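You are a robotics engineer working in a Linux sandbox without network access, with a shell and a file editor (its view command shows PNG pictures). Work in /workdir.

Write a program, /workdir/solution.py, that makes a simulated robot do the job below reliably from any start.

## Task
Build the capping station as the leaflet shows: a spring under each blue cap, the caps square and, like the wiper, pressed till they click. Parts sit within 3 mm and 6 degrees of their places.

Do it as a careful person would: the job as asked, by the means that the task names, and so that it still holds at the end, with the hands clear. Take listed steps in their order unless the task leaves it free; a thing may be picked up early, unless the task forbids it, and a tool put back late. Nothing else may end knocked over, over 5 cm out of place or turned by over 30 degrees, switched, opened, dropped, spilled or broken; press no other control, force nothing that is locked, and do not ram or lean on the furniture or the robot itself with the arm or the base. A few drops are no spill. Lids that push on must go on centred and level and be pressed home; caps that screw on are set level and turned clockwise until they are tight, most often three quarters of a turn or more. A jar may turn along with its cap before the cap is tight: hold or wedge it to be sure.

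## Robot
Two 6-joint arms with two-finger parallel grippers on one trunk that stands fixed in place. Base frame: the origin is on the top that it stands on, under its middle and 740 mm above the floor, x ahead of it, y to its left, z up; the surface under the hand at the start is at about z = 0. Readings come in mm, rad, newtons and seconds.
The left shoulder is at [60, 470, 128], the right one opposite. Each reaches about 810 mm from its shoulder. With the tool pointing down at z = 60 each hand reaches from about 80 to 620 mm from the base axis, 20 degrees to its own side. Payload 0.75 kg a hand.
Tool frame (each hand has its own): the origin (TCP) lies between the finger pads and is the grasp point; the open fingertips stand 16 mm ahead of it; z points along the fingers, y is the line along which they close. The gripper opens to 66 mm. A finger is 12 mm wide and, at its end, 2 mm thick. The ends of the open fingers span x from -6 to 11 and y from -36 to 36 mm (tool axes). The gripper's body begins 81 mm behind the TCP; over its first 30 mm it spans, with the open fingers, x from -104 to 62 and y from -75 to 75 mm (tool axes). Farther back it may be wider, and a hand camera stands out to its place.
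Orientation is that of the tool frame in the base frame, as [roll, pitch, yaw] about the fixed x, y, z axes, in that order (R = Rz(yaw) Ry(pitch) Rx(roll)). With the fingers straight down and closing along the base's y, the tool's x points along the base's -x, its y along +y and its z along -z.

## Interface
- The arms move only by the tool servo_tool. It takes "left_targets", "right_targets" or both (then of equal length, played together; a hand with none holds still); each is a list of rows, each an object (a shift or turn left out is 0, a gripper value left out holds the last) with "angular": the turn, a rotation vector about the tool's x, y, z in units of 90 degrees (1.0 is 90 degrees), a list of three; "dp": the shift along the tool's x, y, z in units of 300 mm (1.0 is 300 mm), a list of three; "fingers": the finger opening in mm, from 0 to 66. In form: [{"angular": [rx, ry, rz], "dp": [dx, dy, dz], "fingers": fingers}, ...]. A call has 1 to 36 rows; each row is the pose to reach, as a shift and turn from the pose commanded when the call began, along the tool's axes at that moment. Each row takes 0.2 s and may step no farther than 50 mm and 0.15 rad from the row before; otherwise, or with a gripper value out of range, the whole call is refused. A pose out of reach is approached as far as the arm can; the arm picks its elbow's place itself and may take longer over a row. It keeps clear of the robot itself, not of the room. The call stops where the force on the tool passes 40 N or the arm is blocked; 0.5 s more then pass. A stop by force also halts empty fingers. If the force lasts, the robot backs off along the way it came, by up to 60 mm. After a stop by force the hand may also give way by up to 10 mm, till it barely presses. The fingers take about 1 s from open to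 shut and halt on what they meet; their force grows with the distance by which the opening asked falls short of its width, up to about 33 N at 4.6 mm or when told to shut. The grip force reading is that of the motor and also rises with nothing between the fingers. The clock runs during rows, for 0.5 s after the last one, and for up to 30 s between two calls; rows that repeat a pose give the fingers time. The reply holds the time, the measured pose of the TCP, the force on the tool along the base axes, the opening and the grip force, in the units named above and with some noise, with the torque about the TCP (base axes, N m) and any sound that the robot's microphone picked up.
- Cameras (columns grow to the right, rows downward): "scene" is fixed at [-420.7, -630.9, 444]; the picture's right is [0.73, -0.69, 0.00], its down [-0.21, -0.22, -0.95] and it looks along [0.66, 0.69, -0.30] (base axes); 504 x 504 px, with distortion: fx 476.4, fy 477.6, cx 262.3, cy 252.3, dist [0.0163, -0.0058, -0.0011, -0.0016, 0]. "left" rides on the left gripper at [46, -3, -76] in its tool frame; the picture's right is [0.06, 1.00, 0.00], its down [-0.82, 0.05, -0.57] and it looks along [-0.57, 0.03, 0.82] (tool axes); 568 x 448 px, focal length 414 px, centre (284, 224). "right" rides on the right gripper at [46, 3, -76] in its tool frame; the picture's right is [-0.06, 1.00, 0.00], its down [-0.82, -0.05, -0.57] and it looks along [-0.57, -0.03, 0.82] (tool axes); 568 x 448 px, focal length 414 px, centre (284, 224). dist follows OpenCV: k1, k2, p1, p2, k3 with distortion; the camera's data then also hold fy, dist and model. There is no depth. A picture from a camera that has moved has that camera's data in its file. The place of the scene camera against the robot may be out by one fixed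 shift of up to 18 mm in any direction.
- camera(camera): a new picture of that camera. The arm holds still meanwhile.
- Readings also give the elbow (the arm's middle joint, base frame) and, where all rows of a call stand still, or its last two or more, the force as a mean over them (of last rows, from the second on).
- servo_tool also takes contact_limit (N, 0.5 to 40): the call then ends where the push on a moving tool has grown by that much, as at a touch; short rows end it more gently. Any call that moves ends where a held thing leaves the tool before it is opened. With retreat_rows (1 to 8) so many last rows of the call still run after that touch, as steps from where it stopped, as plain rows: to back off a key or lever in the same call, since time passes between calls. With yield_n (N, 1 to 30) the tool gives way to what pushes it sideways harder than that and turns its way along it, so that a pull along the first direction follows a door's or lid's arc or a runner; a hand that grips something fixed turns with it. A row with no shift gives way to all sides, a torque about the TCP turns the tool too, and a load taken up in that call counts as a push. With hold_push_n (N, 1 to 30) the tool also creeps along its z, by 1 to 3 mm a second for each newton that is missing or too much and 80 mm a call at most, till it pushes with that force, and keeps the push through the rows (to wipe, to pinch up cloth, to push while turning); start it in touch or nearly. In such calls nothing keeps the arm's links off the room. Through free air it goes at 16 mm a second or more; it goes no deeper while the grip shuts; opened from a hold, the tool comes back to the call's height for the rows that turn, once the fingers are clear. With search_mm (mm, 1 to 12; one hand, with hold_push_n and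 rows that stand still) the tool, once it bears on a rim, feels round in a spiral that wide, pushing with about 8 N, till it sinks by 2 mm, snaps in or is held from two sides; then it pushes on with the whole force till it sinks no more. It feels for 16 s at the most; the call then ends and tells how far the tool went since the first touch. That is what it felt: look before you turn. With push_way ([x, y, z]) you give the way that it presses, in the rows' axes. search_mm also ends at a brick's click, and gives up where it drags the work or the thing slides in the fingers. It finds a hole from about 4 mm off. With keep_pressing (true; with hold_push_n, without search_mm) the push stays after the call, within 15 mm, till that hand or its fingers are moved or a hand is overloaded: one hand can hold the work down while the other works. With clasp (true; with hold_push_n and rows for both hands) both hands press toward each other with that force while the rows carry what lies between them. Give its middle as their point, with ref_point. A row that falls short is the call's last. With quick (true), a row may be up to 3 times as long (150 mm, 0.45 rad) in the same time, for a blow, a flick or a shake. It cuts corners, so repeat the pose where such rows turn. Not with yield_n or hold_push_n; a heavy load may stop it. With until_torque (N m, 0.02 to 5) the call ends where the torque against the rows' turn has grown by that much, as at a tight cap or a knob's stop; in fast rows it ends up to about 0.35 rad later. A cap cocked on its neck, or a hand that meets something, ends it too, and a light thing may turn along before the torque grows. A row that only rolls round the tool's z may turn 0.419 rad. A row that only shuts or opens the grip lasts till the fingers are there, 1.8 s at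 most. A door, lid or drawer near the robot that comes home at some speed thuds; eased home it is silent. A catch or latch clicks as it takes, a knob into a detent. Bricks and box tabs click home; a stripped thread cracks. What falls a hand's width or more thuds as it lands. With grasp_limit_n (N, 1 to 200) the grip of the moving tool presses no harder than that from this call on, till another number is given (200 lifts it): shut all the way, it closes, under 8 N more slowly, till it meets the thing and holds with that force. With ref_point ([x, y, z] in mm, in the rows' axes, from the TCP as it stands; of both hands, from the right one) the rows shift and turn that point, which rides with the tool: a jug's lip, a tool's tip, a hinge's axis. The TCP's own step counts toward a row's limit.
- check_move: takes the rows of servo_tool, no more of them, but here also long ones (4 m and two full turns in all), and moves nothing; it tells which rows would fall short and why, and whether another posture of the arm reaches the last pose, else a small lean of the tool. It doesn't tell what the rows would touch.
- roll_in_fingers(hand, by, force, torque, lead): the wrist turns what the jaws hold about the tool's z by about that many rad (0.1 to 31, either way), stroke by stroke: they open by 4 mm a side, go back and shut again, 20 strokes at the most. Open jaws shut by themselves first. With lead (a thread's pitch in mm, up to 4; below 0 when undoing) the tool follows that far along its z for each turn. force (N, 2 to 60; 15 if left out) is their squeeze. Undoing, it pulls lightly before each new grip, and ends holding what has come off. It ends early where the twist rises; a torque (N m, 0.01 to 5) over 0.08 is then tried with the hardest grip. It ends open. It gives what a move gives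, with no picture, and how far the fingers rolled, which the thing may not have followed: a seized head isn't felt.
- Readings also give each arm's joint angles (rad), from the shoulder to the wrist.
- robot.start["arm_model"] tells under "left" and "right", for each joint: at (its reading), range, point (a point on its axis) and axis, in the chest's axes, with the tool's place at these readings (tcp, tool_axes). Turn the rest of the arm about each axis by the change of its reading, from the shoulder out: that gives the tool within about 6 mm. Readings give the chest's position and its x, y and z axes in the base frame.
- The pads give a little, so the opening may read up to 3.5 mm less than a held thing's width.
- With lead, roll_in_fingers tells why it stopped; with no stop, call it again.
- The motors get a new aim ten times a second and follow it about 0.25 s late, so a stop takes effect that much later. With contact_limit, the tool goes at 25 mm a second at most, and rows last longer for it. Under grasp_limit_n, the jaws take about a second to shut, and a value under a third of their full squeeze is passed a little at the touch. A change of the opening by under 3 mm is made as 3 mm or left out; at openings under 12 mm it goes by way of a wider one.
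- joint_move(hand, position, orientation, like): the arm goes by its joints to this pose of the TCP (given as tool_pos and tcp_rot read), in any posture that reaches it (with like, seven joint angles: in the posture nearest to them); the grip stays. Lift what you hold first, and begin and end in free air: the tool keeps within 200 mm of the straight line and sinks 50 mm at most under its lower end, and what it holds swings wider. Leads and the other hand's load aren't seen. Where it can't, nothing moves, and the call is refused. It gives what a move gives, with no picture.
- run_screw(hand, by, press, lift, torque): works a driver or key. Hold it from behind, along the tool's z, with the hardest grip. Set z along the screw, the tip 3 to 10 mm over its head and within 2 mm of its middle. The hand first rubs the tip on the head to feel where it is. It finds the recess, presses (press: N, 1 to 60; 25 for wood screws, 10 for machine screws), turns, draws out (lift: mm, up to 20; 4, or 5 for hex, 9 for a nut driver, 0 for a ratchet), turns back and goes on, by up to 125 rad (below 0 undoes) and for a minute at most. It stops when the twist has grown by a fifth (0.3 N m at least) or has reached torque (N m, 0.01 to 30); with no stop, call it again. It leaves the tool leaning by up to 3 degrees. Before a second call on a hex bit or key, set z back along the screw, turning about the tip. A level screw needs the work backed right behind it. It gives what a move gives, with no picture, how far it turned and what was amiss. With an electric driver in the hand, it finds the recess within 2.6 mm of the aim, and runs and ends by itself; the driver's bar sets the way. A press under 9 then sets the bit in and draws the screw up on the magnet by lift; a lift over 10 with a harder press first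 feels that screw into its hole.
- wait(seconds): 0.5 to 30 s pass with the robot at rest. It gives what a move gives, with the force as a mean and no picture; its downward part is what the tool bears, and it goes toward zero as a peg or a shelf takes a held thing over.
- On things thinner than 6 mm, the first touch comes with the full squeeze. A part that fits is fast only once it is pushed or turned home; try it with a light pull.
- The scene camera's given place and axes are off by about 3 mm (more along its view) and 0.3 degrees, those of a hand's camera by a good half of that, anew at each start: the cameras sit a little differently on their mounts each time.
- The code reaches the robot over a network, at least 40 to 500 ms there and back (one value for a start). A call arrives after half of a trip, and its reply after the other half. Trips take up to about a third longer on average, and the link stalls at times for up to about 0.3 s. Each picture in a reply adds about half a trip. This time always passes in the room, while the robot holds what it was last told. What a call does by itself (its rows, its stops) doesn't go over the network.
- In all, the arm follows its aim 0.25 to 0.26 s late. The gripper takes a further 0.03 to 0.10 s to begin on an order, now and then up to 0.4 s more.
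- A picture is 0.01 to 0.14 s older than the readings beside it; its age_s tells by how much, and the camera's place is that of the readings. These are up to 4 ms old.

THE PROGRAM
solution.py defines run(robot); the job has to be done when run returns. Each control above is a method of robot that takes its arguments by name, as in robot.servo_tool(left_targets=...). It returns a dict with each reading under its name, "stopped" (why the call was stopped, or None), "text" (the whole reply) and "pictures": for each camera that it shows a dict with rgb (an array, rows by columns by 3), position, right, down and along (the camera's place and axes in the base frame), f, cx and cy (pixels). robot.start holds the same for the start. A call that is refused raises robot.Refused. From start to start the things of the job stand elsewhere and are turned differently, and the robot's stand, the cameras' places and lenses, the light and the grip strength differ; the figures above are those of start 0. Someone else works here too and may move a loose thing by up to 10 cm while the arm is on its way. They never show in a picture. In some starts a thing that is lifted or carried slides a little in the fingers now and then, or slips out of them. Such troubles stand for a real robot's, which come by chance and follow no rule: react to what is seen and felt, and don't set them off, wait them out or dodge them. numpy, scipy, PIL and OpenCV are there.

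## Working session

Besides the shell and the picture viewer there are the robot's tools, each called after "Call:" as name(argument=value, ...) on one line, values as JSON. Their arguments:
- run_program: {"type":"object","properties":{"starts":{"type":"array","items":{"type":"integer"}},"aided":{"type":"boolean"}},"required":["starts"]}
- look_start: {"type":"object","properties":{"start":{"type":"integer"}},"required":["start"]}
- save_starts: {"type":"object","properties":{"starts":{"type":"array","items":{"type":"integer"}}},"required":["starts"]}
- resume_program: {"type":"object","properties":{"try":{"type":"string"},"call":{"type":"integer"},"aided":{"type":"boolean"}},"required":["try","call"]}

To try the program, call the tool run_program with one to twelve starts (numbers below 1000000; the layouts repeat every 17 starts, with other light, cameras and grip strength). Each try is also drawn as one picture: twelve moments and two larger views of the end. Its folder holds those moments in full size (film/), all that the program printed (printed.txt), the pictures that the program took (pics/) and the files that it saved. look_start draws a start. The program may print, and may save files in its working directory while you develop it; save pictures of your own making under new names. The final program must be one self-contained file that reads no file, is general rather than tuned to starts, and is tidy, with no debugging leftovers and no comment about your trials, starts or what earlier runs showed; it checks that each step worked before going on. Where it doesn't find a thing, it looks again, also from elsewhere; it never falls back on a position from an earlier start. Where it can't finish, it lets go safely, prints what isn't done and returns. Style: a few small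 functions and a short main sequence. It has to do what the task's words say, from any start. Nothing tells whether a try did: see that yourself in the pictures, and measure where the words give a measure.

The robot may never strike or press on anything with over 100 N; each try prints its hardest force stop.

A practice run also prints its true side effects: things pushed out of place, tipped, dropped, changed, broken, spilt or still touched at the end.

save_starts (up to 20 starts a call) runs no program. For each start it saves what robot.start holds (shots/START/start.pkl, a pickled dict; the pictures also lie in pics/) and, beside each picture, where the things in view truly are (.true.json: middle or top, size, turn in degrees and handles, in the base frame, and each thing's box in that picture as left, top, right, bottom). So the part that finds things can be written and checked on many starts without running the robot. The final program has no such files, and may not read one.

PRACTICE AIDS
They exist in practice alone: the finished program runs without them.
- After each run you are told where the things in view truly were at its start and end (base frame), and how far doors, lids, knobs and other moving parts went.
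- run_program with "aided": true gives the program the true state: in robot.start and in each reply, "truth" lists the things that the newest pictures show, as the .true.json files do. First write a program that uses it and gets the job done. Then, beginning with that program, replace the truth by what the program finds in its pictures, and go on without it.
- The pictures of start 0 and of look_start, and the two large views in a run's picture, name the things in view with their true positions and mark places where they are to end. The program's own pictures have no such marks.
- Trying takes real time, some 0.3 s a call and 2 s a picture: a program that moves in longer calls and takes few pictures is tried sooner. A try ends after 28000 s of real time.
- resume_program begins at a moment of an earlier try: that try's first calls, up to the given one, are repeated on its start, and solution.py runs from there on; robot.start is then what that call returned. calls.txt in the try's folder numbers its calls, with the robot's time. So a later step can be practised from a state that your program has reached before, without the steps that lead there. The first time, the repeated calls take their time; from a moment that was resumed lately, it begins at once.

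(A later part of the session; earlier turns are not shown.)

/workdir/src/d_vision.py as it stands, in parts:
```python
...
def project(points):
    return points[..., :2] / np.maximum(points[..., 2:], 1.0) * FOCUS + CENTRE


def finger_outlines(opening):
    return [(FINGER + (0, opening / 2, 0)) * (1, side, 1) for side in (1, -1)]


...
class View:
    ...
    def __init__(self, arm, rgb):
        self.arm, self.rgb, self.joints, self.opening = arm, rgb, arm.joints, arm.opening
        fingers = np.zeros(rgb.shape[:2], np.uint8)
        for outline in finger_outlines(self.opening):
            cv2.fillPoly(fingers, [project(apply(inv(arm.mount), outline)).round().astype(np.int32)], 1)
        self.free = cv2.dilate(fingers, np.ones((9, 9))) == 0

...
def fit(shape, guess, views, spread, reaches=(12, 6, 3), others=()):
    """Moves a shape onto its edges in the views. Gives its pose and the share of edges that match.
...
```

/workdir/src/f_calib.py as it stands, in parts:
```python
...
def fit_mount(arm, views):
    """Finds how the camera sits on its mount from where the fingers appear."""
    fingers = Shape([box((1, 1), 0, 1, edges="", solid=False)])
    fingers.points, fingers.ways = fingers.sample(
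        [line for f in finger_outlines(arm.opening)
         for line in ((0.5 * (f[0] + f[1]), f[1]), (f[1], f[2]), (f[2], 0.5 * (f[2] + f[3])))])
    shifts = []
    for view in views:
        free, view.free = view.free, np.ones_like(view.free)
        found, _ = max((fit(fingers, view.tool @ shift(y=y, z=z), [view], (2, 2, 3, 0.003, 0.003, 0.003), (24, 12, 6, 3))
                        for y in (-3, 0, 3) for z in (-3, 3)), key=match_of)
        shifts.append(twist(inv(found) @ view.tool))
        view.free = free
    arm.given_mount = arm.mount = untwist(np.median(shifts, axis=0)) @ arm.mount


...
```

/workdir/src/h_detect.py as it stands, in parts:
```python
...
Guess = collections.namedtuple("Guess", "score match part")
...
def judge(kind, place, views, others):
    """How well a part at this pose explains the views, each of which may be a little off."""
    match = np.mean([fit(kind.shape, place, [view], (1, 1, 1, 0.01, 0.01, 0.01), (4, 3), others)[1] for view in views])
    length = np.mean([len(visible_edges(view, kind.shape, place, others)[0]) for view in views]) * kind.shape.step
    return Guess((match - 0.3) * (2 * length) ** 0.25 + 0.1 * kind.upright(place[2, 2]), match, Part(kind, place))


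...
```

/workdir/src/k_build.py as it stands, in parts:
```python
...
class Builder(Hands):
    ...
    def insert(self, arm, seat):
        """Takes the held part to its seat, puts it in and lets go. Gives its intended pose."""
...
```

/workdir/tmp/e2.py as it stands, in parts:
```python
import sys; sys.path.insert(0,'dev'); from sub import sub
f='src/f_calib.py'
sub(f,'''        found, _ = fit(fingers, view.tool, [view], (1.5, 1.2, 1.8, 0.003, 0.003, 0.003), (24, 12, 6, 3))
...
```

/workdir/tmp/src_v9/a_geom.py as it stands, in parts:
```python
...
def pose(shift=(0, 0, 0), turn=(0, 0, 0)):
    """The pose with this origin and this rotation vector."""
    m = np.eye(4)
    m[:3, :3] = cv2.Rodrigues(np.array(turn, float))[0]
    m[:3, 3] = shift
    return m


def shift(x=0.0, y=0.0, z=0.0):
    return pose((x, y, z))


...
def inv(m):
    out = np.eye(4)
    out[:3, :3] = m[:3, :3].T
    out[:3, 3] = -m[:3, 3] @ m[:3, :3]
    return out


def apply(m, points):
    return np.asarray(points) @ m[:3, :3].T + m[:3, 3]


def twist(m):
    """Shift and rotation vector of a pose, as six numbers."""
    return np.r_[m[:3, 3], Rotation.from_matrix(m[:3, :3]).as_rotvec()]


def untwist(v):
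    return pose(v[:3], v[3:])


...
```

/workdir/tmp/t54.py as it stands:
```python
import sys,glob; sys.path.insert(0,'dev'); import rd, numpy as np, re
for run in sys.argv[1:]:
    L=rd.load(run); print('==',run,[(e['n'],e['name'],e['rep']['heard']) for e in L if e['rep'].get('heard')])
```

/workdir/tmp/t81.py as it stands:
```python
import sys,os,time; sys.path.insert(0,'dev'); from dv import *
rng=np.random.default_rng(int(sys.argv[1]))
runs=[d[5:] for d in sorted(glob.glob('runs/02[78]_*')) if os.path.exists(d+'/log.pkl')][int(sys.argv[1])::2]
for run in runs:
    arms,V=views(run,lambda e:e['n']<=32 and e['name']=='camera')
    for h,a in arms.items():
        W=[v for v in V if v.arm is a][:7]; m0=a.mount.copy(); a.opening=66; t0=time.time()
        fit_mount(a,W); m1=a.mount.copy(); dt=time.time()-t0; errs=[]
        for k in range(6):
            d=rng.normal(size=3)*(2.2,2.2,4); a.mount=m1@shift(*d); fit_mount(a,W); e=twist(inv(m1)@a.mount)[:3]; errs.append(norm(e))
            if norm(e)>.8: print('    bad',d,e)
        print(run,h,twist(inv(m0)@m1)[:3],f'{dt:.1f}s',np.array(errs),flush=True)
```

```bash
cd /workdir && export OMP_NUM_THREADS=1 OPENBLAS_NUM_THREADS=1; cat > tmp/e3.py <<'E'
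import sys; sys.path.insert(0,'dev'); from sub import sub
f='src/f_calib.py'
sub(f,'''        free, view.free = view.free, np.ones_like(view.free)
        found, _ = max((fit(fingers, view.tool @ shift(y=y, z=z), [view], (2, 2, 3, 0.003, 0.003, 0.003), (24, 12, 6, 3))
                        for y in (-3, 0, 3) for z in (-3, 3)), key=match_of)
        shifts.append(twist(inv(found) @ view.tool))
        view.free = free
    arm.given_mount = arm.mount = untwist(np.median(shifts, axis=0)) @ arm.mount
''','''        view.free = np.ones_like(view.free)
        found, _ = max((fit(fingers, view.tool @ pose(off), [view], (2, 2, 3, 0.003, 0.003, 0.003), (24, 12, 6, 3))
                        for off in itertools.product((-4, 0, 4), repeat=3)), key=match_of)
        shifts.append(twist(inv(found) @ view.tool))
    arm.given_mount = arm.mount = untwist(np.median(shifts, axis=0)) @ arm.mount
    for view in views:
        view.mask_fingers()
''')
f='src/d_vision.py'
sub(f,'''        fingers = np.zeros(rgb.shape[:2], np.uint8)
        for outline in finger_outlines(self.opening):
            cv2.fillPoly(fingers, [project(apply(inv(arm.mount), outline)).round().astype(np.int32)], 1)
''','''        self.mask_fingers()

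    def mask_fingers(self):
        fingers = np.zeros(self.rgb.shape[:2], np.uint8)
        for outline in finger_outlines(self.opening):
            cv2.fillPoly(fingers, [project(apply(inv(self.arm.mount), outline)).round().astype(np.int32)], 1)
''')
E
python tmp/e3.py; sed -i "s/e\['n'\]<=32 and/e['n']<=48 and/" tmp/t81.py; (python tmp/t81.py 0 > tmp/o0.txt 2>&1 &  python tmp/t81.py 1 > tmp/o1.txt 2>&1; wait); cat tmp/o0.txt tmp/o1.txt | cut -c1-120
```

```text
027_start0 left [ 0.28 -0.56  0.75] 2.0s [0.11 0.11 0.11 0.12 0.12 0.12]
027_start0 right [-0.45  0.35 -2.99] 2.0s [0.07 0.07 0.07 0.07 0.07 0.07]
027_start12 left [-0.25  0.13 -2.25] 1.8s [0.08 0.1  0.08 0.11 0.08 0.08]
027_start12 right [ 0.75 -0.71 -2.96] 1.7s [0.04 0.05 0.05 0.05 0.04 0.04]
027_start2 left [0.41 0.17 0.41] 2.2s [0.1  0.11 0.1  0.11 0.1  0.1 ]
027_start2 right [-1.33  0.53  1.1 ] 1.5s [0.21 0.21 0.22 0.2  0.21 0.21]
027_start4 left [0.45 1.18 0.32] 1.7s [0.06 0.06 0.07 0.08 0.06 0.06]
027_start4 right [-2.85 -1.48 -5.56] 1.8s [0.11 0.12 0.12 0.12 0.11 0.12]
027_start6 left [ 1.96 -2.26 -1.77] 1.6s [0.18 0.15 0.17 0.16 0.17 0.17]
027_start6 right [-2.45 -0.88  0.79] 1.6s [0.05 0.06 0.05 0.07 0.07 0.06]
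028_start300 left [-0.23 -0.29 -3.32] 1.8s [0.14 0.14 0.14 0.14 0.14 0.14]
028_start300 right [-0.16 -0.49 -0.12] 1.5s [0.15 0.15 0.15 0.15 0.15 0.15]
028_start302 left [-0.41 -0.5  -2.7 ] 1.7s [0.15 0.15 0.14 0.14 0.14 0.15]
028_start302 right [-0.32 -1.7  -3.  ] 1.7s [0.04 0.05 0.06 0.06 0.05 0.05]
028_start305 left [ 0.08  0.65 -0.59] 1.5s [0.05 0.04 0.03 0.04 0.03 0.02]
028_start305 right [-1.82  0.06 -0.64] 1.6s [0.15 0.14 0.15 0.14 0.15 0.15]
028_start309 left [-0.74 -1.85 -0.75] 1.8s [0.15 0.14 0.13 0.14 0.13 0.15]
028_start309 right [0.4  0.94 1.07] 1.9s [0.05 0.06 0.05 0.05 0.05 0.05]
028_start313 left [ 0.38  1.2  -0.28] 1.7s [0.1  0.1  0.11 0.1  0.11 0.11]
028_start313 right [-1.49 -0.04 -0.27] 1.4s [0.08 0.08 0.09 0.07 0.08 0.06]
028_start316 left [-0.12  0.14 -1.65] 1.8s [0.07 0.09 0.08 0.09 0.09 0.07]
028_start316 right [-0.83  1.29  0.66] 1.8s [0.07 0.09 0.08 0.11 0.08 0.09]
027_start10 left [1.01 1.22 3.29] 2.0s [0.13 0.14 0.13 0.13 0.13 0.13]
027_start10 right [ 1.88 -1.46  1.36] 2.0s [0.07 0.08 0.07 0.08 0.09 0.08]
027_start13 left [-0.36 -0.81 -0.04] 1.9s [0.18 0.18 0.18 0.18 0.19 0.19]
027_start13 right [-0.35 -0.18 -1.2 ] 1.8s [0.05 0.05 0.04 0.04 0.04 0.05]
027_start3 left [ 0.32 -1.37  1.24] 2.0s [0.08 0.07 0.07 0.08 0.07 0.07]
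027_start3 right [-0.81  1.55  1.79] 1.5s [0.08 0.08 0.08 0.08 0.1  0.08]
027_start5 left [0.34 1.2  0.03] 1.6s [0.13 0.13 0.13 0.13 0.13 0.13]
027_start5 right [1.13 1.57 0.06] 1.7s [0.02 0.01 0.01 0.01 0.01 0.01]
027_start8 left [-1.01  0.76  0.99] 1.6s [0.17 0.17 0.18 0.18 0.18 0.17]
027_start8 right [-2.15  1.99  0.03] 1.8s [0.15 0.14 0.14 0.14 0.14 0.15]
028_start301 left [-0.57 -2.48 -1.39] 1.8s [0.14 0.15 0.15 0.14 0.15 0.15]
028_start301 right [-0.55 -1.44 -4.92] 1.6s [0.16 0.18 0.18 0.18 0.18 0.18]
028_start303 left [-0.73 -2.41 -1.47] 1.7s [0.16 0.16 0.16 0.16 0.17 0.16]
028_start303 right [ 0.36  0.24 -6.06] 1.9s [0.07 0.07 0.07 0.08 0.07 0.07]
028_start307 left [-0.71 -0.74  2.65] 1.6s [0.04 0.04 0.04 0.04 0.04 0.04]
028_start307 right [-1.11  0.64  1.1 ] 1.8s [0.12 0.14 0.13 0.13 0.12 0.13]
028_start310 left [-0.54 -1.25 -1.09] 1.8s [0.14 0.12 0.14 0.13 0.13 0.14]
028_start310 right [ 1.23 -0.33  2.72] 1.7s [0.02 0.03 0.02 0.02 0.02 0.01]
028_start315 left [-0.1   1.27  2.03] 1.7s [0.13 0.13 0.14 0.13 0.13 0.13]
028_start315 right [-1.98 -0.46  1.52] 1.5s [0.11 0.1  0.12 0.11 0.11 0.11]
```

```bash
cd /workdir && cat src/g_room.py src/h_detect.py src/c_parts.py
```

```text
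# ---------------------------------------------------------------- keeping clear of things

# Sections of a finger: z, least and greatest x, and inner and outer y beyond half the opening.
FINGER_SECTIONS = [(17.3, -2, 8.5, 0, 1.5), (11, -4, 10, 0.3, 3.5), (5, -6, 11, 0.5, 5.5), (-2, -8, 13, 1, 8),
                   (-10, -11, 15, 2, 12), (-20, -17, 17.5, 3, 17), (-35, -27, 27, 3, 26), (-53, -22, 22, 3, 28)]
# Rail, camera, bracket and wrist, as boxes in the tool frame.
HAND_BOXES = [((-36, 26), (-76, 76), (-104, -71)), ((40, 63), (-12, 12), (-94, -70)),
              ((-117, -40), (-24, 24), (-136, -94)), ((-40, 30), (-35, 35), (-225, -104))]
GUARD = Shape([rod(100, -128, 55), rod(82, 55, 105)])  # round each shoulder: the robot lets no hand in here
READY = np.array([0, -0.17, 1.67, 0, 1.64, 0])  # a raised posture, good for swinging round
# Ways to leave a place: straight up by so much, and then such a share of the way to the raised posture.
EXITS = [(0, 0), (30, 0), (70, 0), (0, 0.15), (30, 0.3), (0, 0.5), (30, 0.6), (0, 1)]


@functools.cache
def hand_points(opening):
    """Points on the hand in the tool frame; the fourth column is the distance that each has to keep."""
    points = [(x, side * (y + opening / 2), z, 0.07 * (17.3 - z))
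              for z, x0, x1, *ys in FINGER_SECTIONS for x in np.linspace(x0, x1, 3) for y in ys for side in (1, -1)]
    for spans in HAND_BOXES:
        points += itertools.product(*[np.linspace(a, b, 2 + (b - a) // 40) for a, b in spans], [8])
    return np.array(points)


class Room:
    """What is known of the table and of the things on it."""

    def __init__(self, arms):
        self.plate, self.sides, self.parts = None, None, []
        self.fixtures = [Thing(Shape([rod(50, 0, 75), rod(38, 75, 130)]), np.eye(4)),
                         Thing(Shape([rod(22, 0, 900)]), pose((0, 0, 90), (0, -0.2, 0)))]
        self.fixtures += [Thing(Shape([rod(110, 0, 22), rod(62, 22, 130)]), shift(*arm.shoulder[:2])) for arm in arms]

    def enclose(self, sides, leaflet):
        """Adds the leaflet, the wall behind it and the wall at the table's left side."""
        self.sides = sides
        self.fixtures += [leaflet, Thing(Shape([box((100, 3000), 0, 900)]), shift(leaflet.middle[0] + 150)),
                          Thing(Shape([box((3000, 100), 0, 900)]), shift(0, sides[1] + 45))]

    def near(self, spot, distance, but=None):
        return [thing for thing in self.things(but) if thing.distance(spot)[0] < distance]

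    def things(self, but=None):
        return [t for t in [self.plate, *self.fixtures, *self.parts] if t and t is not but]

    def clearance(self, arm, joints, opening, load=None, but=None, floor=0):
        """The least distance of the arm, and of a load given as points in the tool frame, from everything."""
        points = hand_points(round(opening))
        if load is not None:
            points = np.vstack([points, np.c_[load, np.zeros(len(load))]])
        forearm = apply(arm.elbow(joints + arm.offsets), [(0, 0, 0), (0, 0, 100), (0, 0, 200)])
        spots, keep = np.vstack([apply(arm.tool(joints), points[:, :3]), forearm]), np.r_[points[:, 3], 50, 35, 35]
        gaps = np.min([spots[:, 2] - floor] + [thing.distance(spots) for thing in self.things(but)], axis=0)
        guarded = Thing(GUARD, pose(arm.shoulder)).distance(apply(arm.forward(joints), points[:, :3]))
        return min((gaps - keep).min(), (guarded - points[:, 3]).min())

    def route(self, arm, goal, opening):
        """A way through free air to the goal: up, across and down, as low as is safe above any loose part."""
        part = arm.held and arm.held.part
        measure = functools.partial(self.clearance, arm, opening=max(opening, arm.opening),
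                                    load=part and part.outline(), but=part, floor=25)

        def free(a, b, need):
            return all(measure(q) > need for q in np.linspace(a, b, 3 + int(20 * abs(a - b).max())))

        def exits(q):
            for rise, share in EXITS:
                top = arm.solve(shift(z=rise) @ arm.tool(q))
                high = top + share * (READY - top) * (0, 1, 1, 1, 1, 0)
                if not rise or reachable(top):
                    yield [q] + [top] * (rise > 0) + [high] * (share > 0)

        tight = min(15, measure(arm.joints) - 3, measure(goal) - 3)
        ups, downs = ([way for way in exits(q) if all(free(a, b, tight) for a, b in zip(way, way[1:]))]
                      for q in (arm.joints, goal))
        for need in (15, tight):
            for i, k in sorted(itertools.product(range(len(ups)), range(len(downs))), key=sum):
                if free(ups[i][-1], downs[k][-1], need):
                    return ups[i][1:] + downs[k][::-1]
        raise Trouble(f"no free way for the {arm.hand} arm")


def reachable(joints):
    return bool((joints > JOINT_LOW).all() and (joints < JOINT_HIGH).all())


def gaze(point, heading, tilt, distance):
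    """The tool pose at which the point shows clear of the fingers, so far from the camera."""
    return pose(point, (0, 0, heading)) @ about_y(tilt) @ DOWN @ shift(0.33 * distance - 46, 0, 76 - 0.94 * distance)


# ---------------------------------------------------------------- finding things in pictures

GRID = np.mgrid[:PICTURE[1]:2, :PICTURE[0]:2][::-1].transpose(1, 2, 0)
Hint = collections.namedtuple("Hint", "colour spot size")
Guess = collections.namedtuple("Guess", "score match part")


def coloured(view, colour):
    return view.free & (cv2.inRange(np.dstack(view.colours[:3]), *colour) > 0)


def find_sides(views):
    """The least and the greatest y of the table."""
    tops = [cv2.erode(view.colours[3].astype(np.uint8), np.ones((9, 9)))[::2, ::2] > 0 for view in views]
    return np.percentile(np.vstack([view.ground(GRID[top]) for view, top in zip(views, tops)])[:, 1], (0.1, 99.9))


def find_leaflet(views, plate):
    """The leaflet's stand, from the white sheet's lower edge: the one edge that all views put in the same place."""
    points = np.vstack([np.zeros((0, 3))] + [view.ground(outline[view.shows(outline + 6) & view.shows(outline - 6)])
                                            for view in views for outline in blobs(coloured(view, WHITE), 5000, 9)])
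    points = points[(points[:, 0] > plate[0, 3] + 90) & (points[:, 0] < 800)]

    def votes(yaw):
        return np.convolve(np.histogram(apply(about_z(-yaw), points)[:, 0], 1000, (0, 1000))[0], np.ones(5), "same")

    yaw = max(deg(np.arange(-25, 25, 0.5)), key=lambda yaw: votes(yaw).max())
    counts = votes(yaw)
    if counts.max() < 150:
        raise Trouble("the leaflet was not found")
    edge = apply(inv(about_z(yaw) @ shift(counts.argmax())), points)
    seen = np.histogram(edge[abs(edge[:, 0]) < 3, 1], 300, (-600, 600))[0] > 0
    cover = np.convolve(seen, np.ones(LEAFLET_WIDTH // 4), "same")
    middles = 4 * np.nonzero(cover >= cover.max() - 1)[0] - 598
    half = (LEAFLET_WIDTH + np.ptp(middles)) / 2
    return Thing(Shape([prism(LEAFLET_SECTION, -half, half)]),
                 about_z(yaw) @ pose((counts.argmax() - 2, middles.mean(), 0), (np.pi / 2, 0, 0)))


def unexplained(view, room, colour):
    """Where the view shows nothing known that might pass for this colour. Anything that shines may pass for white."""
    points, eye, shiny = view.ground(GRID), view.camera[:3, 3], colour in (WHITE, STEEL)
    details = [p for p in room.plate.shape.prisms[2:] if p["colour"] is colour or shiny and p["colour"] is not WHITE]
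    details += [*frame((127.5, 255.4), 14.5 if colour is WHITE else 0.1, 0, 5.3), *frame((98.5, 223.4), 0.1, 5.3, 10)]
    others = room.fixtures + [part for part in room.parts if shiny or part.kind.colour is colour]
    free = (points[:, 0] > -30) & (points[:, 1] > room.sides[0] + 8) & (norm(points - eye, axis=1) < 600)
    for thing, margin in [(Thing(Shape(details, 99), room.plate.pose), 1.5), *[(other, 3.5) for other in others]]:
        free[free] = ~thing.hides(points[free], eye, margin)
    free = view.free & np.kron(free.reshape(GRID.shape[:2]), np.ones((2, 2), np.uint8))
    return cv2.erode(free, np.ones((3, 3)), borderValue=0) > 0


def hints(view, room, colours):
    """Where the view shows something of these colours that is not yet known."""
    scale, found = FOCUS / (1.1 * view.camera[2, 3]), []
    for colour in colours:
        unknown = unexplained(view, room, colour)
        if colour is STEEL:
            light = np.log(cv2.GaussianBlur(view.rgb.mean(2, dtype=np.float32), (0, 0), 0.5) + 12)
            glints = cv2.morphologyEx(light, cv2.MORPH_TOPHAT, cv2.getStructuringElement(cv2.MORPH_ELLIPSE, (5, 5)))
            glints = cv2.GaussianBlur((glints - 0.08).clip(0, 0.25) * unknown, (0, 0), 3.3 * scale)
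            peaks = glints == cv2.dilate(glints, np.ones((int(20 * scale),) * 2))
            rows, columns = np.nonzero(peaks & (glints > 0.027))
            found += [Hint(colour, spot, 15) for spot in view.ground(np.c_[columns, rows], 10)]
        else:
            least = (300 if colour is WHITE else 50) * scale ** 2
            patches = [footprint(view.ground(outline, 10))
                       for outline in blobs(coloured(view, colour) & unknown, least, 2 * int(2.5 * scale) + 1)]
            found += [Hint(colour, place[:3, 3] + (0, 0, 10), length) for place, _, length in patches if length < 230]
    return found


def floors(station, view, pixel):
    """The heights of the table, and of the station's wide faces that a thing at this pixel may stand on."""
    def under(face):
        x, y, _ = apply(inv(station.pose), view.ground(pixel, face["high"] + 10)[0])
        return cv2.pointPolygonTest(face["outline"].astype(np.float32), (x, y), True) > -15

    return {0} | {p["high"] for p in station.shape.prisms if np.ptp(p["outline"], axis=0).min() > 30 and under(p)}


def crossing(views, spots):
    """Where the lines of sight from the views to these spots come closest."""
    rays = [spot - view.camera[:3, 3] for view, spot in zip(views, spots)]
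    across = [1.002 * np.eye(3) - np.outer(ray, ray) / (ray @ ray) for ray in rays]
    return np.linalg.solve(sum(across), sum(m @ spot for m, spot in zip(across, spots)))


def judge(kind, place, views, others):
    """How well a part at this pose explains the views, each of which may be a little off."""
    match = np.mean([fit(kind.shape, place, [view], (1, 1, 1, 0.01, 0.01, 0.01), (4, 3), others)[1] for view in views])
    length = np.mean([len(visible_edges(view, kind.shape, place, others)[0]) for view in views]) * kind.shape.step
    return Guess((match - 0.3) * (2 * length) ** 0.25 + 0.1 * kind.upright(place[2, 2]), match, Part(kind, place))


def level_guesses(kind, views, spots, room, others):
    """How the spots, one in each view, are explained by a part that rests on one of its faces."""
    pixel = views[-1].pixels(spots[-1])
    for floor, posture in itertools.product(floors(room.plate, views[-1], pixel), kind.postures):
        lying = rested(kind.shape, posture, floor)
        x, y, z = apply(lying, kind.shape.middle)
        spot, up = views[-1].ground(pixel, z)[0] * (1, 1, 0), abs(posture[2, :3])
        starts = [pose(spot, (0, 0, yaw)) @ shift(-x, -y) @ lying
                  for yaw in np.arange(0, np.pi * (2 - up[2]), 4 / norm(kind.shape.size))]
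        place, _ = locate(kind.shape, starts, views, 22, np.r_[4 - 3 * up, 0.01 + 0.15 * up], others)
        yield judge(kind, rested(kind.shape, place, floor), views, others)


def askew_guess(kind, views, spots, others):
    """How they are explained by a part that lies anyhow. With so much freedom, a match counts for less."""
    middle, spread = crossing(views, spots), (6, 6, 6, 0.3, 0.3, 0.3)
    starts = [pose(middle, turn) @ pose(-kind.shape.middle) for turn in Rotation.random(1500, 0).as_rotvec()]
    starts = [start for start in starts if start[2, 2] > 0 or len(kind.postures) == 4]
    rough = [fit(kind.shape, start, [view], spread, others=others)
             for view in views[-2:] for start in search(kind.shape, starts, view, 20, others, 40)]
    fits = [fit(kind.shape, place, views, spread, (16, 8, 4, 3), others)
            for place, _ in sorted(rough, key=match_of, reverse=True)[:12]]
    best = max((judge(kind, place, views, others) for place, _ in fits), key=lambda guess: guess.score)
    return Guess(best.score - 0.3, best.match - 0.12, best.part)


def identify(hint, views, room):
    """The part that is at a hint, if any. Takes as many of the close views as it needs to be sure."""
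    kinds, others = [kind for kind in KINDS if kind.colour is hint.colour], room.near(hint.spot, 40 + hint.size / 2)
    slack = 25 + 25 * (room.plate.distance(hint.spot)[0] < 10)  # on the station it may lie higher than it seems
    seen, spots, guesses = [], [], []
    for count, view in enumerate(views, 1):
        near = [h.spot for h in hints(view, room, [hint.colour]) if norm(h.spot - hint.spot) < slack + h.size / 2]
        if near:
            seen.append(view)
            spots.append(min(near, key=lambda spot: norm(spot - hint.spot)))
        if count > 2 * len(seen) + 1:
            break
        if near and len(seen) > 1:
            guesses = [guess for kind in kinds for guess in level_guesses(kind, seen, spots, room, others)]
            second, best = sorted(guesses, key=lambda guess: guess.score)[-2:]
            print("    inspected", best.part.kind.name, round(best.match, 2), best.part.middle, best.part.pose[2, :3], len(seen))
            if best.match > 0.72 and best.score > second.score + 0.3:
                return best.part
    if guesses:
        best = max(guesses + [askew_guess(kind, seen, spots, others) for kind in kinds], key=lambda guess: guess.score)
        print("    at last", best.part.kind.name, round(best.match, 2), best.part.middle, best.part.pose[2, :3], len(seen))
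        return best.part if best.match > 0.57 else None
    return None


# ---------------------------------------------------------------- the station and its parts
# The plate's frame: x away from the label, y toward the tray, z up from the table.

PLATE = Shape([
    box((127.5, 255.4), 0, 5.3, edges="t"), box((98.5, 223.4), 5.3, 10),
    box((10.2, 80.3), 5.3, 5.6, (-56.8, 55), "t"),                                          # label
    *frame((63, 47), 3.1, 10, 28.5, (8, 82)), *frame((47, 19), 3.2, 10, 18.8, (8, 38)),    # tray, slot
    *[rod(7, 10, 18.3, (12, y)) for y in (9, -97)], *[rod(3, 18.3, 36.2, (12, y)) for y in (9, -97)],
    rod(3, 10, 28.1, (-28, -44)), rod(11, 10, 16, (-30, -74.5), ""),                        # gear pin, idler
    rod(12.3, 17.6, 33.4, (-35, -90.6)), box((7.2, 7.2), 10, 32, (-35, -106.8), "s"),       # motor
    *[rod(3.4, 5.3, 7.4, (x, y), "t") for x in (55.2, -55.2) for y in (120, -120)],         # screws
    *[box((7.5, 1.5), 10, 13.1, (45.8, y), "t") for y in range(-92, 49, 20)]], 3.0)        # ribs

PEGS = (36, 12, -12, -36)
LEAFLET_WIDTH, LEAFLET_SECTION = 420, [(0, 0), (194, 0), (141, 265)]

# Colours, as the least and the greatest redness, blueness and lightness. Steel is told by its glints instead.
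ORANGE, RED = ((0.28, -9, -0.85), (9, -0.42, 9)), ((0.5, -0.42, -9), (9, 9, 9))
TEAL, BLUE = ((-9, -9, -9), (-0.4, 0.15, 9)), ((-9, 0.28, -9), (-0.1, 9, 9))
WHITE, STEEL = ((-0.08, -0.14, 0.12), (0.1, 0.04, 9)), None
POSTURES = np.eye(4), about_y(np.pi / 2), about_x(np.pi / 2), about_y(np.pi)  # upright, on a side, upturned


class Kind:
    """A sort of part. Its own frame lies under its middle, and along the plate's once it is seated."""

    def __init__(self, name, colour, shape, widths, height=0, depth=0,
                 postures=4, round_=False, clicks=False, squeeze=200):
        self.name, self.colour, self.shape, self.postures = name, colour, shape, POSTURES[:postures]
        self.round, self.clicks, self.squeeze = round_, clicks, squeeze
        self.widths = widths    # the width between the fingers, for each of its axes that they may close along
        self.height = height    # where the fingers hold it
        self.depth = depth      # how far it slides down onto its seat
        self.turns = [about_z(a) for a in np.arange(0, 2 * np.pi, np.pi / (12 if round_ else 1))]

    def upright(self, rise):
        """Whether it stands about right when its z axis rises so much. Some parts are alike at both ends."""
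        return (rise if len(self.postures) == 4 else abs(rise)) > 0.5

    def quarter_turns(self, axis, sign):
        """How many the hand has to give it to stand it up when this one of its axes points up or down."""
        if axis == 2:
            return 0 if self.upright(sign) else 2
        return 1 if self.round or "yx"[axis] in self.widths else 2


GEAR = Kind("gear", ORANGE, Shape([teeth(20, 16.1, 18.1, 7), rod(17.5, 0, 7, edges=""), rod(7.5, 7, 22),
                                   rod(3.15, 0, 22, edges="t", solid=False)]), dict(y=15), 15.5, 19, round_=True)
PAD = Kind("pad", WHITE, Shape([box((55.9, 39.9), 0, 32.4)]), dict(x=56, y=40, z=32), 26.5, 18.5, postures=3, squeeze=6)
FUNNEL = Kind("funnel", TEAL, Shape([box((63.2, 47.3), 0, 18.2), *frame((44, 28), 3.17, 18.2, 29.1, inner="t")]),
              dict(y=47, z=29), 10, 14.5)
WIPER = Kind("wiper", RED, Shape([box((39.7, 11.8), -0.3, 20.6),
                                  *[box((33.8, 2.6), 20.6, 31, (0, y), "b") for y in (3, -3)],
                                  *[box((33.8, 0.1), 31, 32.2, (0, y), "t", False) for y in (3, -3)]], 1.5),
             dict(x=40, y=12), 17.5, 9, clicks=True)
SLED = Kind("sled", WHITE, Shape([box((40, 124), 0.4, 11.6),
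                                  *[rod(3.35, 0, 11.6, (0, y), "t", False) for y in (53, -53)],
                                  *[rod(3.45, 11.6, 32.9, (0, y), "bs") for y in PEGS],
                                  *[rod(2.2, 32.9, 33.9, (0, y), "t") for y in PEGS]]), dict(x=40), 8, 18.5)
SPRING = Kind("spring", STEEL, Shape([rod(5.55, 1.2, 14.8, edges="tbsc"), rod(4.45, 1.2, 14.8, edges="t", solid=False),
                                      rod(6, 0, 15.4, edges="", solid=False)], 1.2),
              dict(y=12, z=15), 9.5, 22, postures=2, round_=True)
CAP = Kind("cap", BLUE, Shape([box((27.6, 17.6), 0, 12), rod(3.5, 0, 12, edges="b", solid=False),
                               *frame((24.5, 14.5), 2.17, 12, 16.7, inner="b")], 1.5),
           dict(x=28, y=18, z=17), 8, 7, clicks=True)
STRIP = Kind("peg strip", ORANGE, Shape([box((36, 180), 0, 10),
                                         *[rod(3, 10, 15.5, (0, y), "ts") for y in (67.5, 22.5, -22.5, -67.5)]], 3.0),
             {}, postures=1)
KINDS = GEAR, STRIP, PAD, FUNNEL, WIPER, SLED, CAP, SPRING
COLOURS = ORANGE, WHITE, TEAL, RED, BLUE, STEEL

# The leaflet's steps: each part, and its seat on the plate.
STEPS = [(GEAR, shift(-28, -44, 10)), (PAD, shift(8, 82, 10)), (FUNNEL, shift(8, 82, 29.7)), (WIPER, shift(8, 38, 10)),
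         (SLED, shift(12, -44, 18.7)), *[(SPRING, shift(12, y - 44, 30.5)) for y in PEGS],
         *[(CAP, shift(12, y - 44, 45.7)) for y in PEGS]]


class Part(Thing):
    def __init__(self, kind, place):
        super().__init__(kind.shape, place)
        self.kind, self.grip = kind, None  # the grip is its pose in the frame of the tool that holds it

    def outline(self):
        """Points on it in the tool frame."""
        return apply(self.grip, np.vstack([self.shape.points[::5], self.shape.corners[::3]]))

    def squeezed(self, opening):
        """Its shape between the fingers: the foam pad gives way to them."""
        if self.kind is not PAD:
            return self.shape
        size = np.where(abs(self.grip[1, :3]) > 0.7, opening, self.shape.size)
        return Shape([box(size[:2], 0, size[2])])


def rested(shape, place, floor=0.0):
    """The nearest pose in which the shape rests flat on a level floor."""
    axis = abs(place[2, :3]).argmax()
    up, middle = place[:3, axis] * np.sign(place[2, axis]), shape.middle
    pivot = np.cross(up, (0, 0, 1))
    level = pose(turn=pivot * np.arcsin(norm(pivot)) / (norm(pivot) + 1e-9)) @ place
    level = pose(apply(place, middle) - apply(level, middle)) @ level
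    return shift(z=floor - apply(level, shape.corners)[:, 2].min()) @ level


def joined(station, part):
    """The station with this upright part built in."""
    place = inv(station.pose) @ part.pose
    prisms = [dict(p, outline=p["outline"] @ place[:2, :2].T + place[:2, 3], colour=part.kind.colour,
                   low=p["low"] + place[2, 3], high=p["high"] + place[2, 3]) for p in part.shape.prisms]
    return Thing(Shape(station.shape.prisms + prisms, 2.5), station.pose)
```

```bash
cd /workdir && export OMP_NUM_THREADS=1 OPENBLAS_NUM_THREADS=1; python - <<'E'
import sys; sys.path.insert(0,'dev'); from sub import sub
sub('src/h_detect.py','''    best = max((judge(kind, place, views, others) for place, _ in fits), key=lambda guess: guess.score)
''','''    best = max((judge(kind, place, views, others) for place, _ in fits),
               key=lambda guess: guess.score, default=Guess(-np.inf, 0, None))
''')
E
python tmp/t54.py $(ls -d runs/028_* | cut -c6-) | cut -c1-200; grep -v "settle\|down\|press" runs/028_start300/debug.txt | awk -F'[][ ]' '$2>60 && $2<275' | cut -c1-200
```

```text
== 028_start300 [(300, 'servo_tool', 'snap'), (452, 'servo_tool', 'snap'), (477, 'servo_tool', 'snap'), (500, 'servo_tool', 'snap'), (527, 'servo_tool', 'snap')]
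== 028_start301 [(247, 'servo_tool', 'snap'), (407, 'servo_tool', 'snap'), (429, 'servo_tool', 'snap'), (452, 'servo_tool', 'snap'), (473, 'servo_tool', 'snap')]
== 028_start302 [(288, 'servo_tool', 'snap'), (478, 'servo_tool', 'snap'), (503, 'servo_tool', 'snap'), (530, 'servo_tool', 'snap'), (560, 'servo_tool', 'snap')]
== 028_start303 [(279, 'servo_tool', 'snap'), (457, 'servo_tool', 'snap'), (482, 'servo_tool', 'snap'), (505, 'servo_tool', 'snap'), (530, 'servo_tool', 'snap')]
== 028_start305 [(236, 'servo_tool', 'snap'), (430, 'servo_tool', 'snap'), (460, 'servo_tool', 'snap'), (498, 'servo_tool', 'snap'), (521, 'servo_tool', 'snap')]
== 028_start307 [(254, 'servo_tool', 'snap'), (476, 'servo_tool', 'snap'), (502, 'servo_tool', 'snap'), (537, 'servo_tool', 'snap'), (578, 'servo_tool', 'snap')]
== 028_start309 [(224, 'servo_tool', 'snap'), (377, 'servo_tool', 'snap'), (398, 'servo_tool', 'snap'), (420, 'servo_tool', 'snap'), (441, 'servo_tool', 'snap')]
== 028_start310 [(271, 'servo_tool', 'snap'), (422, 'servo_tool', 'snap'), (446, 'servo_tool', 'snap'), (466, 'servo_tool', 'snap'), (511, 'servo_tool', 'snap')]
== 028_start313 []
== 028_start315 [(232, 'servo_tool', 'snap'), (385, 'servo_tool', 'snap'), (406, 'servo_tool', 'snap'), (429, 'servo_tool', 'snap'), (451, 'servo_tool', 'snap')]
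== 028_start316 [(290, 'servo_tool', 'snap'), (496, 'servo_tool', 'snap'), (523, 'servo_tool', 'snap'), (550, 'servo_tool', 'snap'), (576, 'servo_tool', 'snap')]
[72 0s 17]     inspected peg strip 0.76 [ 373.24 -256.47    7.75] [-0.  0.  1.] 2
[72 0s 17]     found True at [ 370.31 -257.41   10.  ]
[76 0s 20]     inspected gear 0.95 [ 190.17 -230.83   11.  ] [-0.  0.  1.] 2
[76 0s 20]     found True at [ 190.69 -226.91   10.  ]
[81 0s 31]     inspected sled 0.84 [389.12 260.72  16.95] [-0.  0.  1.] 2
[81 0s 31]     found True at [389.24 260.05  10.  ]
[85 0s 42]     inspected pad 0.92 [212.29 213.74  16.2 ] [-0. -0.  1.] 2
[85 0s 42]     found True at [189.01 209.31  10.  ]
[89 0s 46]     inspected funnel 0.89 [408.72 424.32  14.55] [ 0. -0.  1.] 2
[89 0s 46]     found True at [410.11 425.23  10.  ]
[93 0s 48]     inspected wiper 0.78 [203.34 402.28   5.9 ] [ 0.  1. -0.] 2
[95 0s 50]     inspected wiper 0.78 [203.34 402.19   5.9 ] [ 0.  1. -0.] 3
[95 0s 50]     found True at [206.1  392.01  10.  ]
[100 0s 52]     inspected cap 0.82 [ 286.3  -234.89    8.35] [0. 0. 1.] 2
[100 0s 52]     found True at [ 286.6 -231.7   10. ]
[104 0s 54]     inspected cap 0.84 [ 243.89 -199.7     8.35] [-0.  0.  1.] 2
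[104 0s 54]     found True at [ 244.26 -196.94   10.  ]
[108 0s 56]     inspected cap 0.83 [ 268.33 -355.44    8.35] [0. 0. 1.] 2
[108 0s 56]     found True at [ 268.81 -351.38   10.  ]
[112 0s 58]     inspected cap 0.92 [ 200.65 -400.29    8.35] [ 0. -0.  1.] 2
[112 0s 58]     found True at [ 199.72 -388.82   10.  ]
[117 0s 60]     inspected spring 0.78 [381.74  40.35   7.7 ] [-0.  0.  1.] 2
[117 0s 60]     found True at [381.02  41.07  10.  ]
[123 0s 62]     inspected spring 0.79 [285.55 -42.47  17.7 ] [-0. -0.  1.] 2
[123 0s 62]     found True at [290.13 -47.73  10.  ]
[128 0s 64]     inspected spring 0.76 [ 318.08 -164.05    7.7 ] [-0.  0.  1.] 2
[128 0s 64]     found True at [ 316.96 -162.14   10.  ]
[132 0s 66]     inspected spring 0.78 [ 423.44 -406.21    7.7 ] [0. 0. 1.] 2
[132 0s 66]     found True at [ 425.55 -409.34   10.  ]
[132 0s 71]     plan spring False right [285.55 -42.47  10.  ] 12 30 1.1 0
[134 0s 72]     see spring 0.67 [ 0.29 -0.04  0.31 -0.01  0.02  0.1 ]
[136 416s 73]     see spring 0.7 [-0.23  0.08  0.33 -0.    0.02  0.19]
[139 423s 74]     at grasp [-0.71 -0.25  0.4  -0.13 -0.57 -0.07] opening 10.6
[153 423s 76]     inspected spring 0.92 [119.71  30.78   7.7 ] [ 0. -0.  1.] 2
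[153 423s 76]     found True at [123.25  31.16  10.  ]
[153 423s 77]     plan gear True right [ 190.17 -230.83    0.  ] 15 33 0.9 0
[157 423s 77]     see gear 0.96 [ 0.33 -0.17 -0.1   0.01  0.01 -0.02]
[160 488s 78]     see gear 0.95 [-0.01  0.03 -0.13  0.06  0.   -0.01]
[163 495s 79]     at grasp [ 0.42 -0.09  1.18  0.14 -0.01  0.03] opening 13.9
[166 495s 79]     in hand 0.91 [-0.57  0.09  0.75 -0.13 -0.08 -0.1 ] 0.9 13.9
[166 495s 79]     station 0.56 [-0.17 -0.11  0.01 -0.03 -0.02  0.07]
[177 526s 80]     in hand 0.88 [ 0.44 -0.01 -1.02 -0.08 -0.07 -0.02] 0.87 13.9
[182 526s 80]     check 0.98 [-0.28  0.08  0.6  -0.24 -0.06  0.15]
[182 526s 80]     plan pad True left [212.29 213.74   0.  ] 40 58 1.0 0
[185 526s 80]     see pad 0.91 [-0.29  0.29 -0.35  0.02 -0.14 -0.07]
[188 551s 81]     see pad 0.84 [-0.18  0.13  0.11 -0.02  0.07  0.01]
[191 558s 82]     at grasp [-0.57 -0.95 -0.15 -0.01 -0.1  -0.2 ] opening 37.0
[194 558s 83]     in hand 0.82 [-1.4   0.49  0.73 -0.99  3.18 -0.62] 0.78 35.6
[194 558s 83]     station 0.86 [-0.15  0.17 -0.43 -0.01 -0.01 -0.02]
[200 586s 83]     stir 2.5 [ 1.53 -0.04 10.51] -0.6 False
[203 594s 83]     stir 2.5 [ 0.47 -0.21  5.43] 2.0 False
[205 602s 83]     stir 2.5 [-0.56 -0.45  0.25] 2.6 False
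[207 604s 83]     in hand 0.76 [ 0.22 -0.08 -1.27 -0.23  2.61  0.77] 0.7 35.6
[212 604s 83]     check 0.96 [ 0.81 -0.06  0.56  0.2  -0.46 -0.8 ]
[212 604s 84]     plan funnel True left [408.72 424.32   0.  ] 47 65 1.6 0
[215 604s 84]     see funnel 0.89 [-0.42 -0.17 -1.01  0.04 -0.22 -0.11]
[217 624s 85]     see funnel 0.86 [-0.03  0.01 -0.27  0.04 -0.05  0.06]
[220 632s 85]     at grasp [ 0.08  1.48 -0.06 -0.43 -0.19  0.04] opening 46.5
[224 632s 86]     in hand 0.78 [ 0.48  0.39 -0.56 -0.33  1.16  0.04] 0.78 46.5
[224 632s 86]     station 0.81 [-0.21  0.07 -0.24 -0.02 -0.01 -0.03]
[232 662s 88]     in hand 0.8 [ 0.01 -0.   -0.12 -0.    1.02  0.07] 0.72 46.5
[237 662s 88]     check 0.9 [ 0.2  -0.59 -0.18  0.48 -0.21  0.02]
[237 662s 88] Trying again: there is no way to take the wiper
[246 662s 90]     inspected wiper 0.79 [205.38 401.31   5.9 ] [-0.  1. -0.] 2
[249 662s 92]     inspected wiper 0.77 [200.34 392.95  16.25] [ 0. -0.  1.] 3
[249 662s 92]     found True at [201.45 394.09  10.  ]
[249 662s 92]     plan wiper False left [200.34 392.95   0.3 ] 12 30 2.4 15
[252 662s 93]     see wiper 0.69 [-0.55  0.12  0.27  0.42 -0.02  0.37]
[256 719s 93]     see wiper 0.74 [ 0.16  0.3   0.09  0.68 -0.04  0.13]
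[259 727s 94]     at grasp [-0.57 -0.31  0.61 -0.19 -0.01  0.14] opening 10.9
[263 727s 95]     in hand 0.84 [-0.52  0.36  1.62 -2.18 -1.41 -0.63] 0.81 10.9
```

```bash
cd /workdir && grep -v "settle\|down\|press" runs/028_start302/debug.txt | awk -F'[][ ]' '($2>60 && $2<200) || ($2>370 && $2<430)' | cut -c1-220
```

```text
[71 0s 15]     inspected peg strip 0.81 [ 375.6  -254.39    7.75] [0. 0. 1.] 2
[71 0s 15]     found True at [ 375.74 -250.18   10.  ]
[75 0s 18]     inspected gear 0.96 [ 201.96 -162.8    11.  ] [-0. -0.  1.] 2
[75 0s 18]     found True at [ 201.52 -161.25   10.  ]
[80 0s 28]     inspected sled 0.92 [287.42 280.99  16.95] [-0. -0.  1.] 2
[80 0s 28]     found True at [258.95 282.62  10.  ]
[84 0s 37]     inspected pad 0.97 [188.62 374.36  16.2 ] [-0. -0.  1.] 2
[84 0s 37]     found True at [188.01 367.67  10.  ]
[88 0s 41]     inspected funnel 0.88 [419.   185.83  14.55] [0. 0. 1.] 2
[88 0s 41]     found True at [387.71 184.63  10.  ]
[92 0s 44]     inspected wiper 0.87 [433.47  24.24  16.25] [0. 0. 1.] 2
[92 0s 44]     found True at [432.6   24.31  10.  ]
[97 0s 46]     inspected cap 0.84 [443.94 -75.8    8.35] [-0. -0.  1.] 2
[97 0s 46]     found True at [443.48 -73.63  10.  ]
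[101 0s 47]     found False at [ 445.89 -161.09   10.  ]
[105 0s 49]     inspected cap 0.82 [ 294.87 -383.94    8.35] [ 0. -0.  1.] 2
[105 0s 49]     found True at [ 297.13 -384.29   10.  ]
[110 0s 51]     inspected cap 0.92 [  33.65 -190.28    8.35] [0. 0. 1.] 2
[110 0s 51]     found True at [  33.93 -188.8    10.  ]
[116 0s 55]     inspected spring 0.8 [408.45 108.88   7.7 ] [0. 0. 1.] 2
[116 0s 55]     found True at [407.96 110.13  10.  ]
[123 0s 59]     inspected spring 0.72 [317.53  92.89  13.  ] [0. 0. 1.] 2
[125 0s 65]     at last spring 0.72 [317.53  92.89  13.  ] [0. 0. 1.] 2
[125 0s 65]     found True at [301.37  96.62  10.  ]
[130 0s 66]     found False at [ 428.87 -163.72   10.  ]
[134 0s 66]     found False at [ 455.   -163.24   10.  ]
[139 0s 70]     inspected spring 0.57 [274.53 122.4   11.38] [-1.  0.  0.] 2
[142 0s 74]     inspected spring 0.61 [267.29 121.16   7.7 ] [-0.  0.  1.] 3
[144 0s 80]     inspected spring 0.55 [265.87 123.84  34.58] [-1. -0.  0.] 4
[144 0s 88]     at last spring 0.55 [265.87 123.84  34.58] [-1. -0.  0.] 4
[144 0s 88]     found False at [276.48 120.27  10.  ]
[149 0s 89]     inspected spring 0.83 [169.85 -42.04   7.7 ] [-0.  0.  1.] 2
[149 0s 89]     found True at [170.1  -42.42  10.  ]
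[153 0s 89]     found False at [ 443.66 -156.9    10.  ]
[157 0s 91]     inspected spring 0.84 [ 435.78 -275.08    7.7 ] [-0.  0.  1.] 2
[157 0s 91]     found True at [ 435.59 -275.84   10.  ]
[165 0s 93]     inspected cap 0.9 [397.63 -84.35   8.35] [-0. -0.  1.] 2
[165 0s 93]     found True at [396.01 -82.73  10.  ]
[165 0s 99]     plan spring False left [317.53  92.89   5.3 ] 12 30 4.3 0
[169 0s 99]     see spring 0.43 [-0.43  7.19 -0.02  0.   -0.    0.2 ]
[169 0s 100]     strays []
[169 0s 100] Trying again: the spring or something beside it has moved
[178 0s 103]     inspected spring 0.81 [279.17 130.59   6.08] [-1.  0. -0.] 2
[181 0s 107]     inspected spring 0.63 [261.47 104.87  17.7 ] [0. 0. 1.] 3
[183 0s 113]     inspected spring 0.71 [255.82 102.67   7.7 ] [0. 0. 1.] 4
[183 0s 120]     at last spring 0.71 [255.82 102.67   7.7 ] [0. 0. 1.] 4
[183 0s 120]     found True at [262.86 116.27  10.  ]
[183 0s 120]     plan gear True right [ 201.96 -162.8     0.  ] 15 33 0.9 0
[187 0s 121]     see gear 0.98 [-0.01  0.04 -0.1  -0.01  0.04 -0.09]
[189 621s 122]     see gear 0.97 [ 0.18 -0.16 -0.08 -0.    0.04  0.14]
[192 627s 122]     at grasp [-1.67 -0.18  0.06 -0.04 -0.39  0.05] opening 13.7
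[195 627s 123]     in hand 0.83 [-0.59  0.05  0.85 -0.32  0.3  -0.21] 0.8 13.7
[195 627s 123]     station 0.75 [ 0.18  0.39  0.28  0.01 -0.02 -0.05]
[372 1021s 151]     check 0.78 [-0.56 -0.14 -0.04  1.04  2.22  0.77]
[372 1021s 152]     plan spring True right [ 435.78 -275.08    0.  ] 12 30 2.0 0
[375 1021s 152]     see spring 0.7 [-0.16 -0.25  0.06  0.01  0.02 -0.14]
[378 1044s 153]     see spring 0.65 [ 0.17  0.02  0.17 -0.01 -0.01  0.21]
[381 1050s 153]     at grasp [-1.57  1.24 -0.07 -0.16 -0.51 -0.01] opening 10.4
[384 1050s 153]     station 0.61 [ 0.3  -0.05  0.46  0.11 -0.21 -0.09]
[398 1078s 153]     check 0.85 [-0.09  0.26  0.33 -1.59  0.63  0.56]
[398 1078s 156] Trying again: there is no way to take the spring
[404 1078s 156]     found False at [272.76  32.86  10.  ]
[409 1078s 157]     found False at [308.1   34.71  10.  ]
[422 1078s 158]     found False at [293.58  47.92  10.  ]
[422 1078s 159]     found False at [312.05  22.78  10.  ]
[422 1078s 159]     found False at [315.75  -0.6   10.  ]
```

```bash
cd /workdir && export OMP_NUM_THREADS=1 OPENBLAS_NUM_THREADS=1; cat tmp/t41.py; cat tmp/t58.py; ls runs/028_start302 | head -20; python tmp/t41.py 028_start302 118 184
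```

```text
import sys; sys.path.insert(0,'/workdir/dev')
from dv import *
run=sys.argv[1]; a,b=int(sys.argv[2]),int(sys.argv[3]); name=sys.argv[4] if len(sys.argv)>4 else None
arms,V=views(run,lambda e:a<=e['n']<=b); ims=[]
for v in V:
    print(v.n,v.arm.hand,round(v.opening,1),[(t['centre'],t['yaw'],t['tilt'],t['foot_top_z']) for t in (v.truth or []) if name and name in t['name']])
    im=np.ascontiguousarray(v.rgb[::-1,::-1]); cv2.putText(im,str(v.n),(3,14),0,.5,(255,255,0),1,cv2.LINE_AA); ims.append(im)
sheet(ims,3)
# pictures between two calls with the program's beliefs drawn in
import sys; sys.path.insert(0,'dev'); from dv import *
run=sys.argv[1]; ns=[tuple(map(int,s.split('-'))) for s in sys.argv[2].split(',')]; name=sys.argv[3]
V=noted(run,lambda e:any(r[0]<=e['n']<=r[-1] for r in ns)); ims=[]; kinds={k.name:k for k in KINDS}
for v in V:
    h=v.note['held']; items=[(kinds[h[0]].shape,v.tool@h[1])] if h and v.note['hand']==v.arm.hand else []
    items+=[(p.shape,p.pose) for p in v.room.parts if p.kind.name==name and not(h and h[0]==name)]
    print(v.n,v.note['by'],v.arm.hand,round(v.opening,1),[(t['centre'],t['yaw'],t['tilt'],t['foot_top_z']) for t in (v.truth or []) if name in t['name']][:4])
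    ims.append(draw(v,items,1,text=str(v.n),gamma=.8) if items else np.ascontiguousarray(v.rgb[::-1,::-1]))
sheet(ims,3)
calls.txt
debug.txt
film
film.png
log.pkl
pics
printed.txt
solution.py
119 left 65.9 []
122 left 65.9 []
124 left 65.9 []
127 right 65.9 []
129 right 65.9 []
131 right 65.9 []
133 right 65.9 []
136 left 65.9 []
138 left 65.9 []
141 left 65.9 []
143 left 65.9 []
146 right 65.9 []
148 right 65.9 []
150 right 65.9 []
152 right 65.9 []
154 right 65.9 []
156 right 65.9 []
159 left 65.9 []
162 right 65.9 []
164 right 65.9 []
168 left 30.0 []
173 left 65.9 []
175 left 65.9 []
177 left 65.9 []
180 left 65.9 []
182 left 65.9 []
```

```bash
cd /workdir && export OMP_NUM_THREADS=1 OPENBLAS_NUM_THREADS=1; python tmp/t58.py 028_start302 "119-124,136-143,168,177-182" spring; head -40 runs/028_start302/printed.txt | cut -c1-400
```

```text
119 looks left 65.9 []
122 looks left 65.9 []
124 looks left 65.9 []
136 looks left 65.9 []
138 looks left 65.9 []
141 looks left 65.9 []
143 looks left 65.9 []
168 see left 30.0 []
177 looks left 65.9 []
180 looks left 65.9 []
182 looks left 65.9 []
169 Trying again: the spring or something beside it has moved
398 Trying again: there is no way to take the spring
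566 The capping station is built.
```

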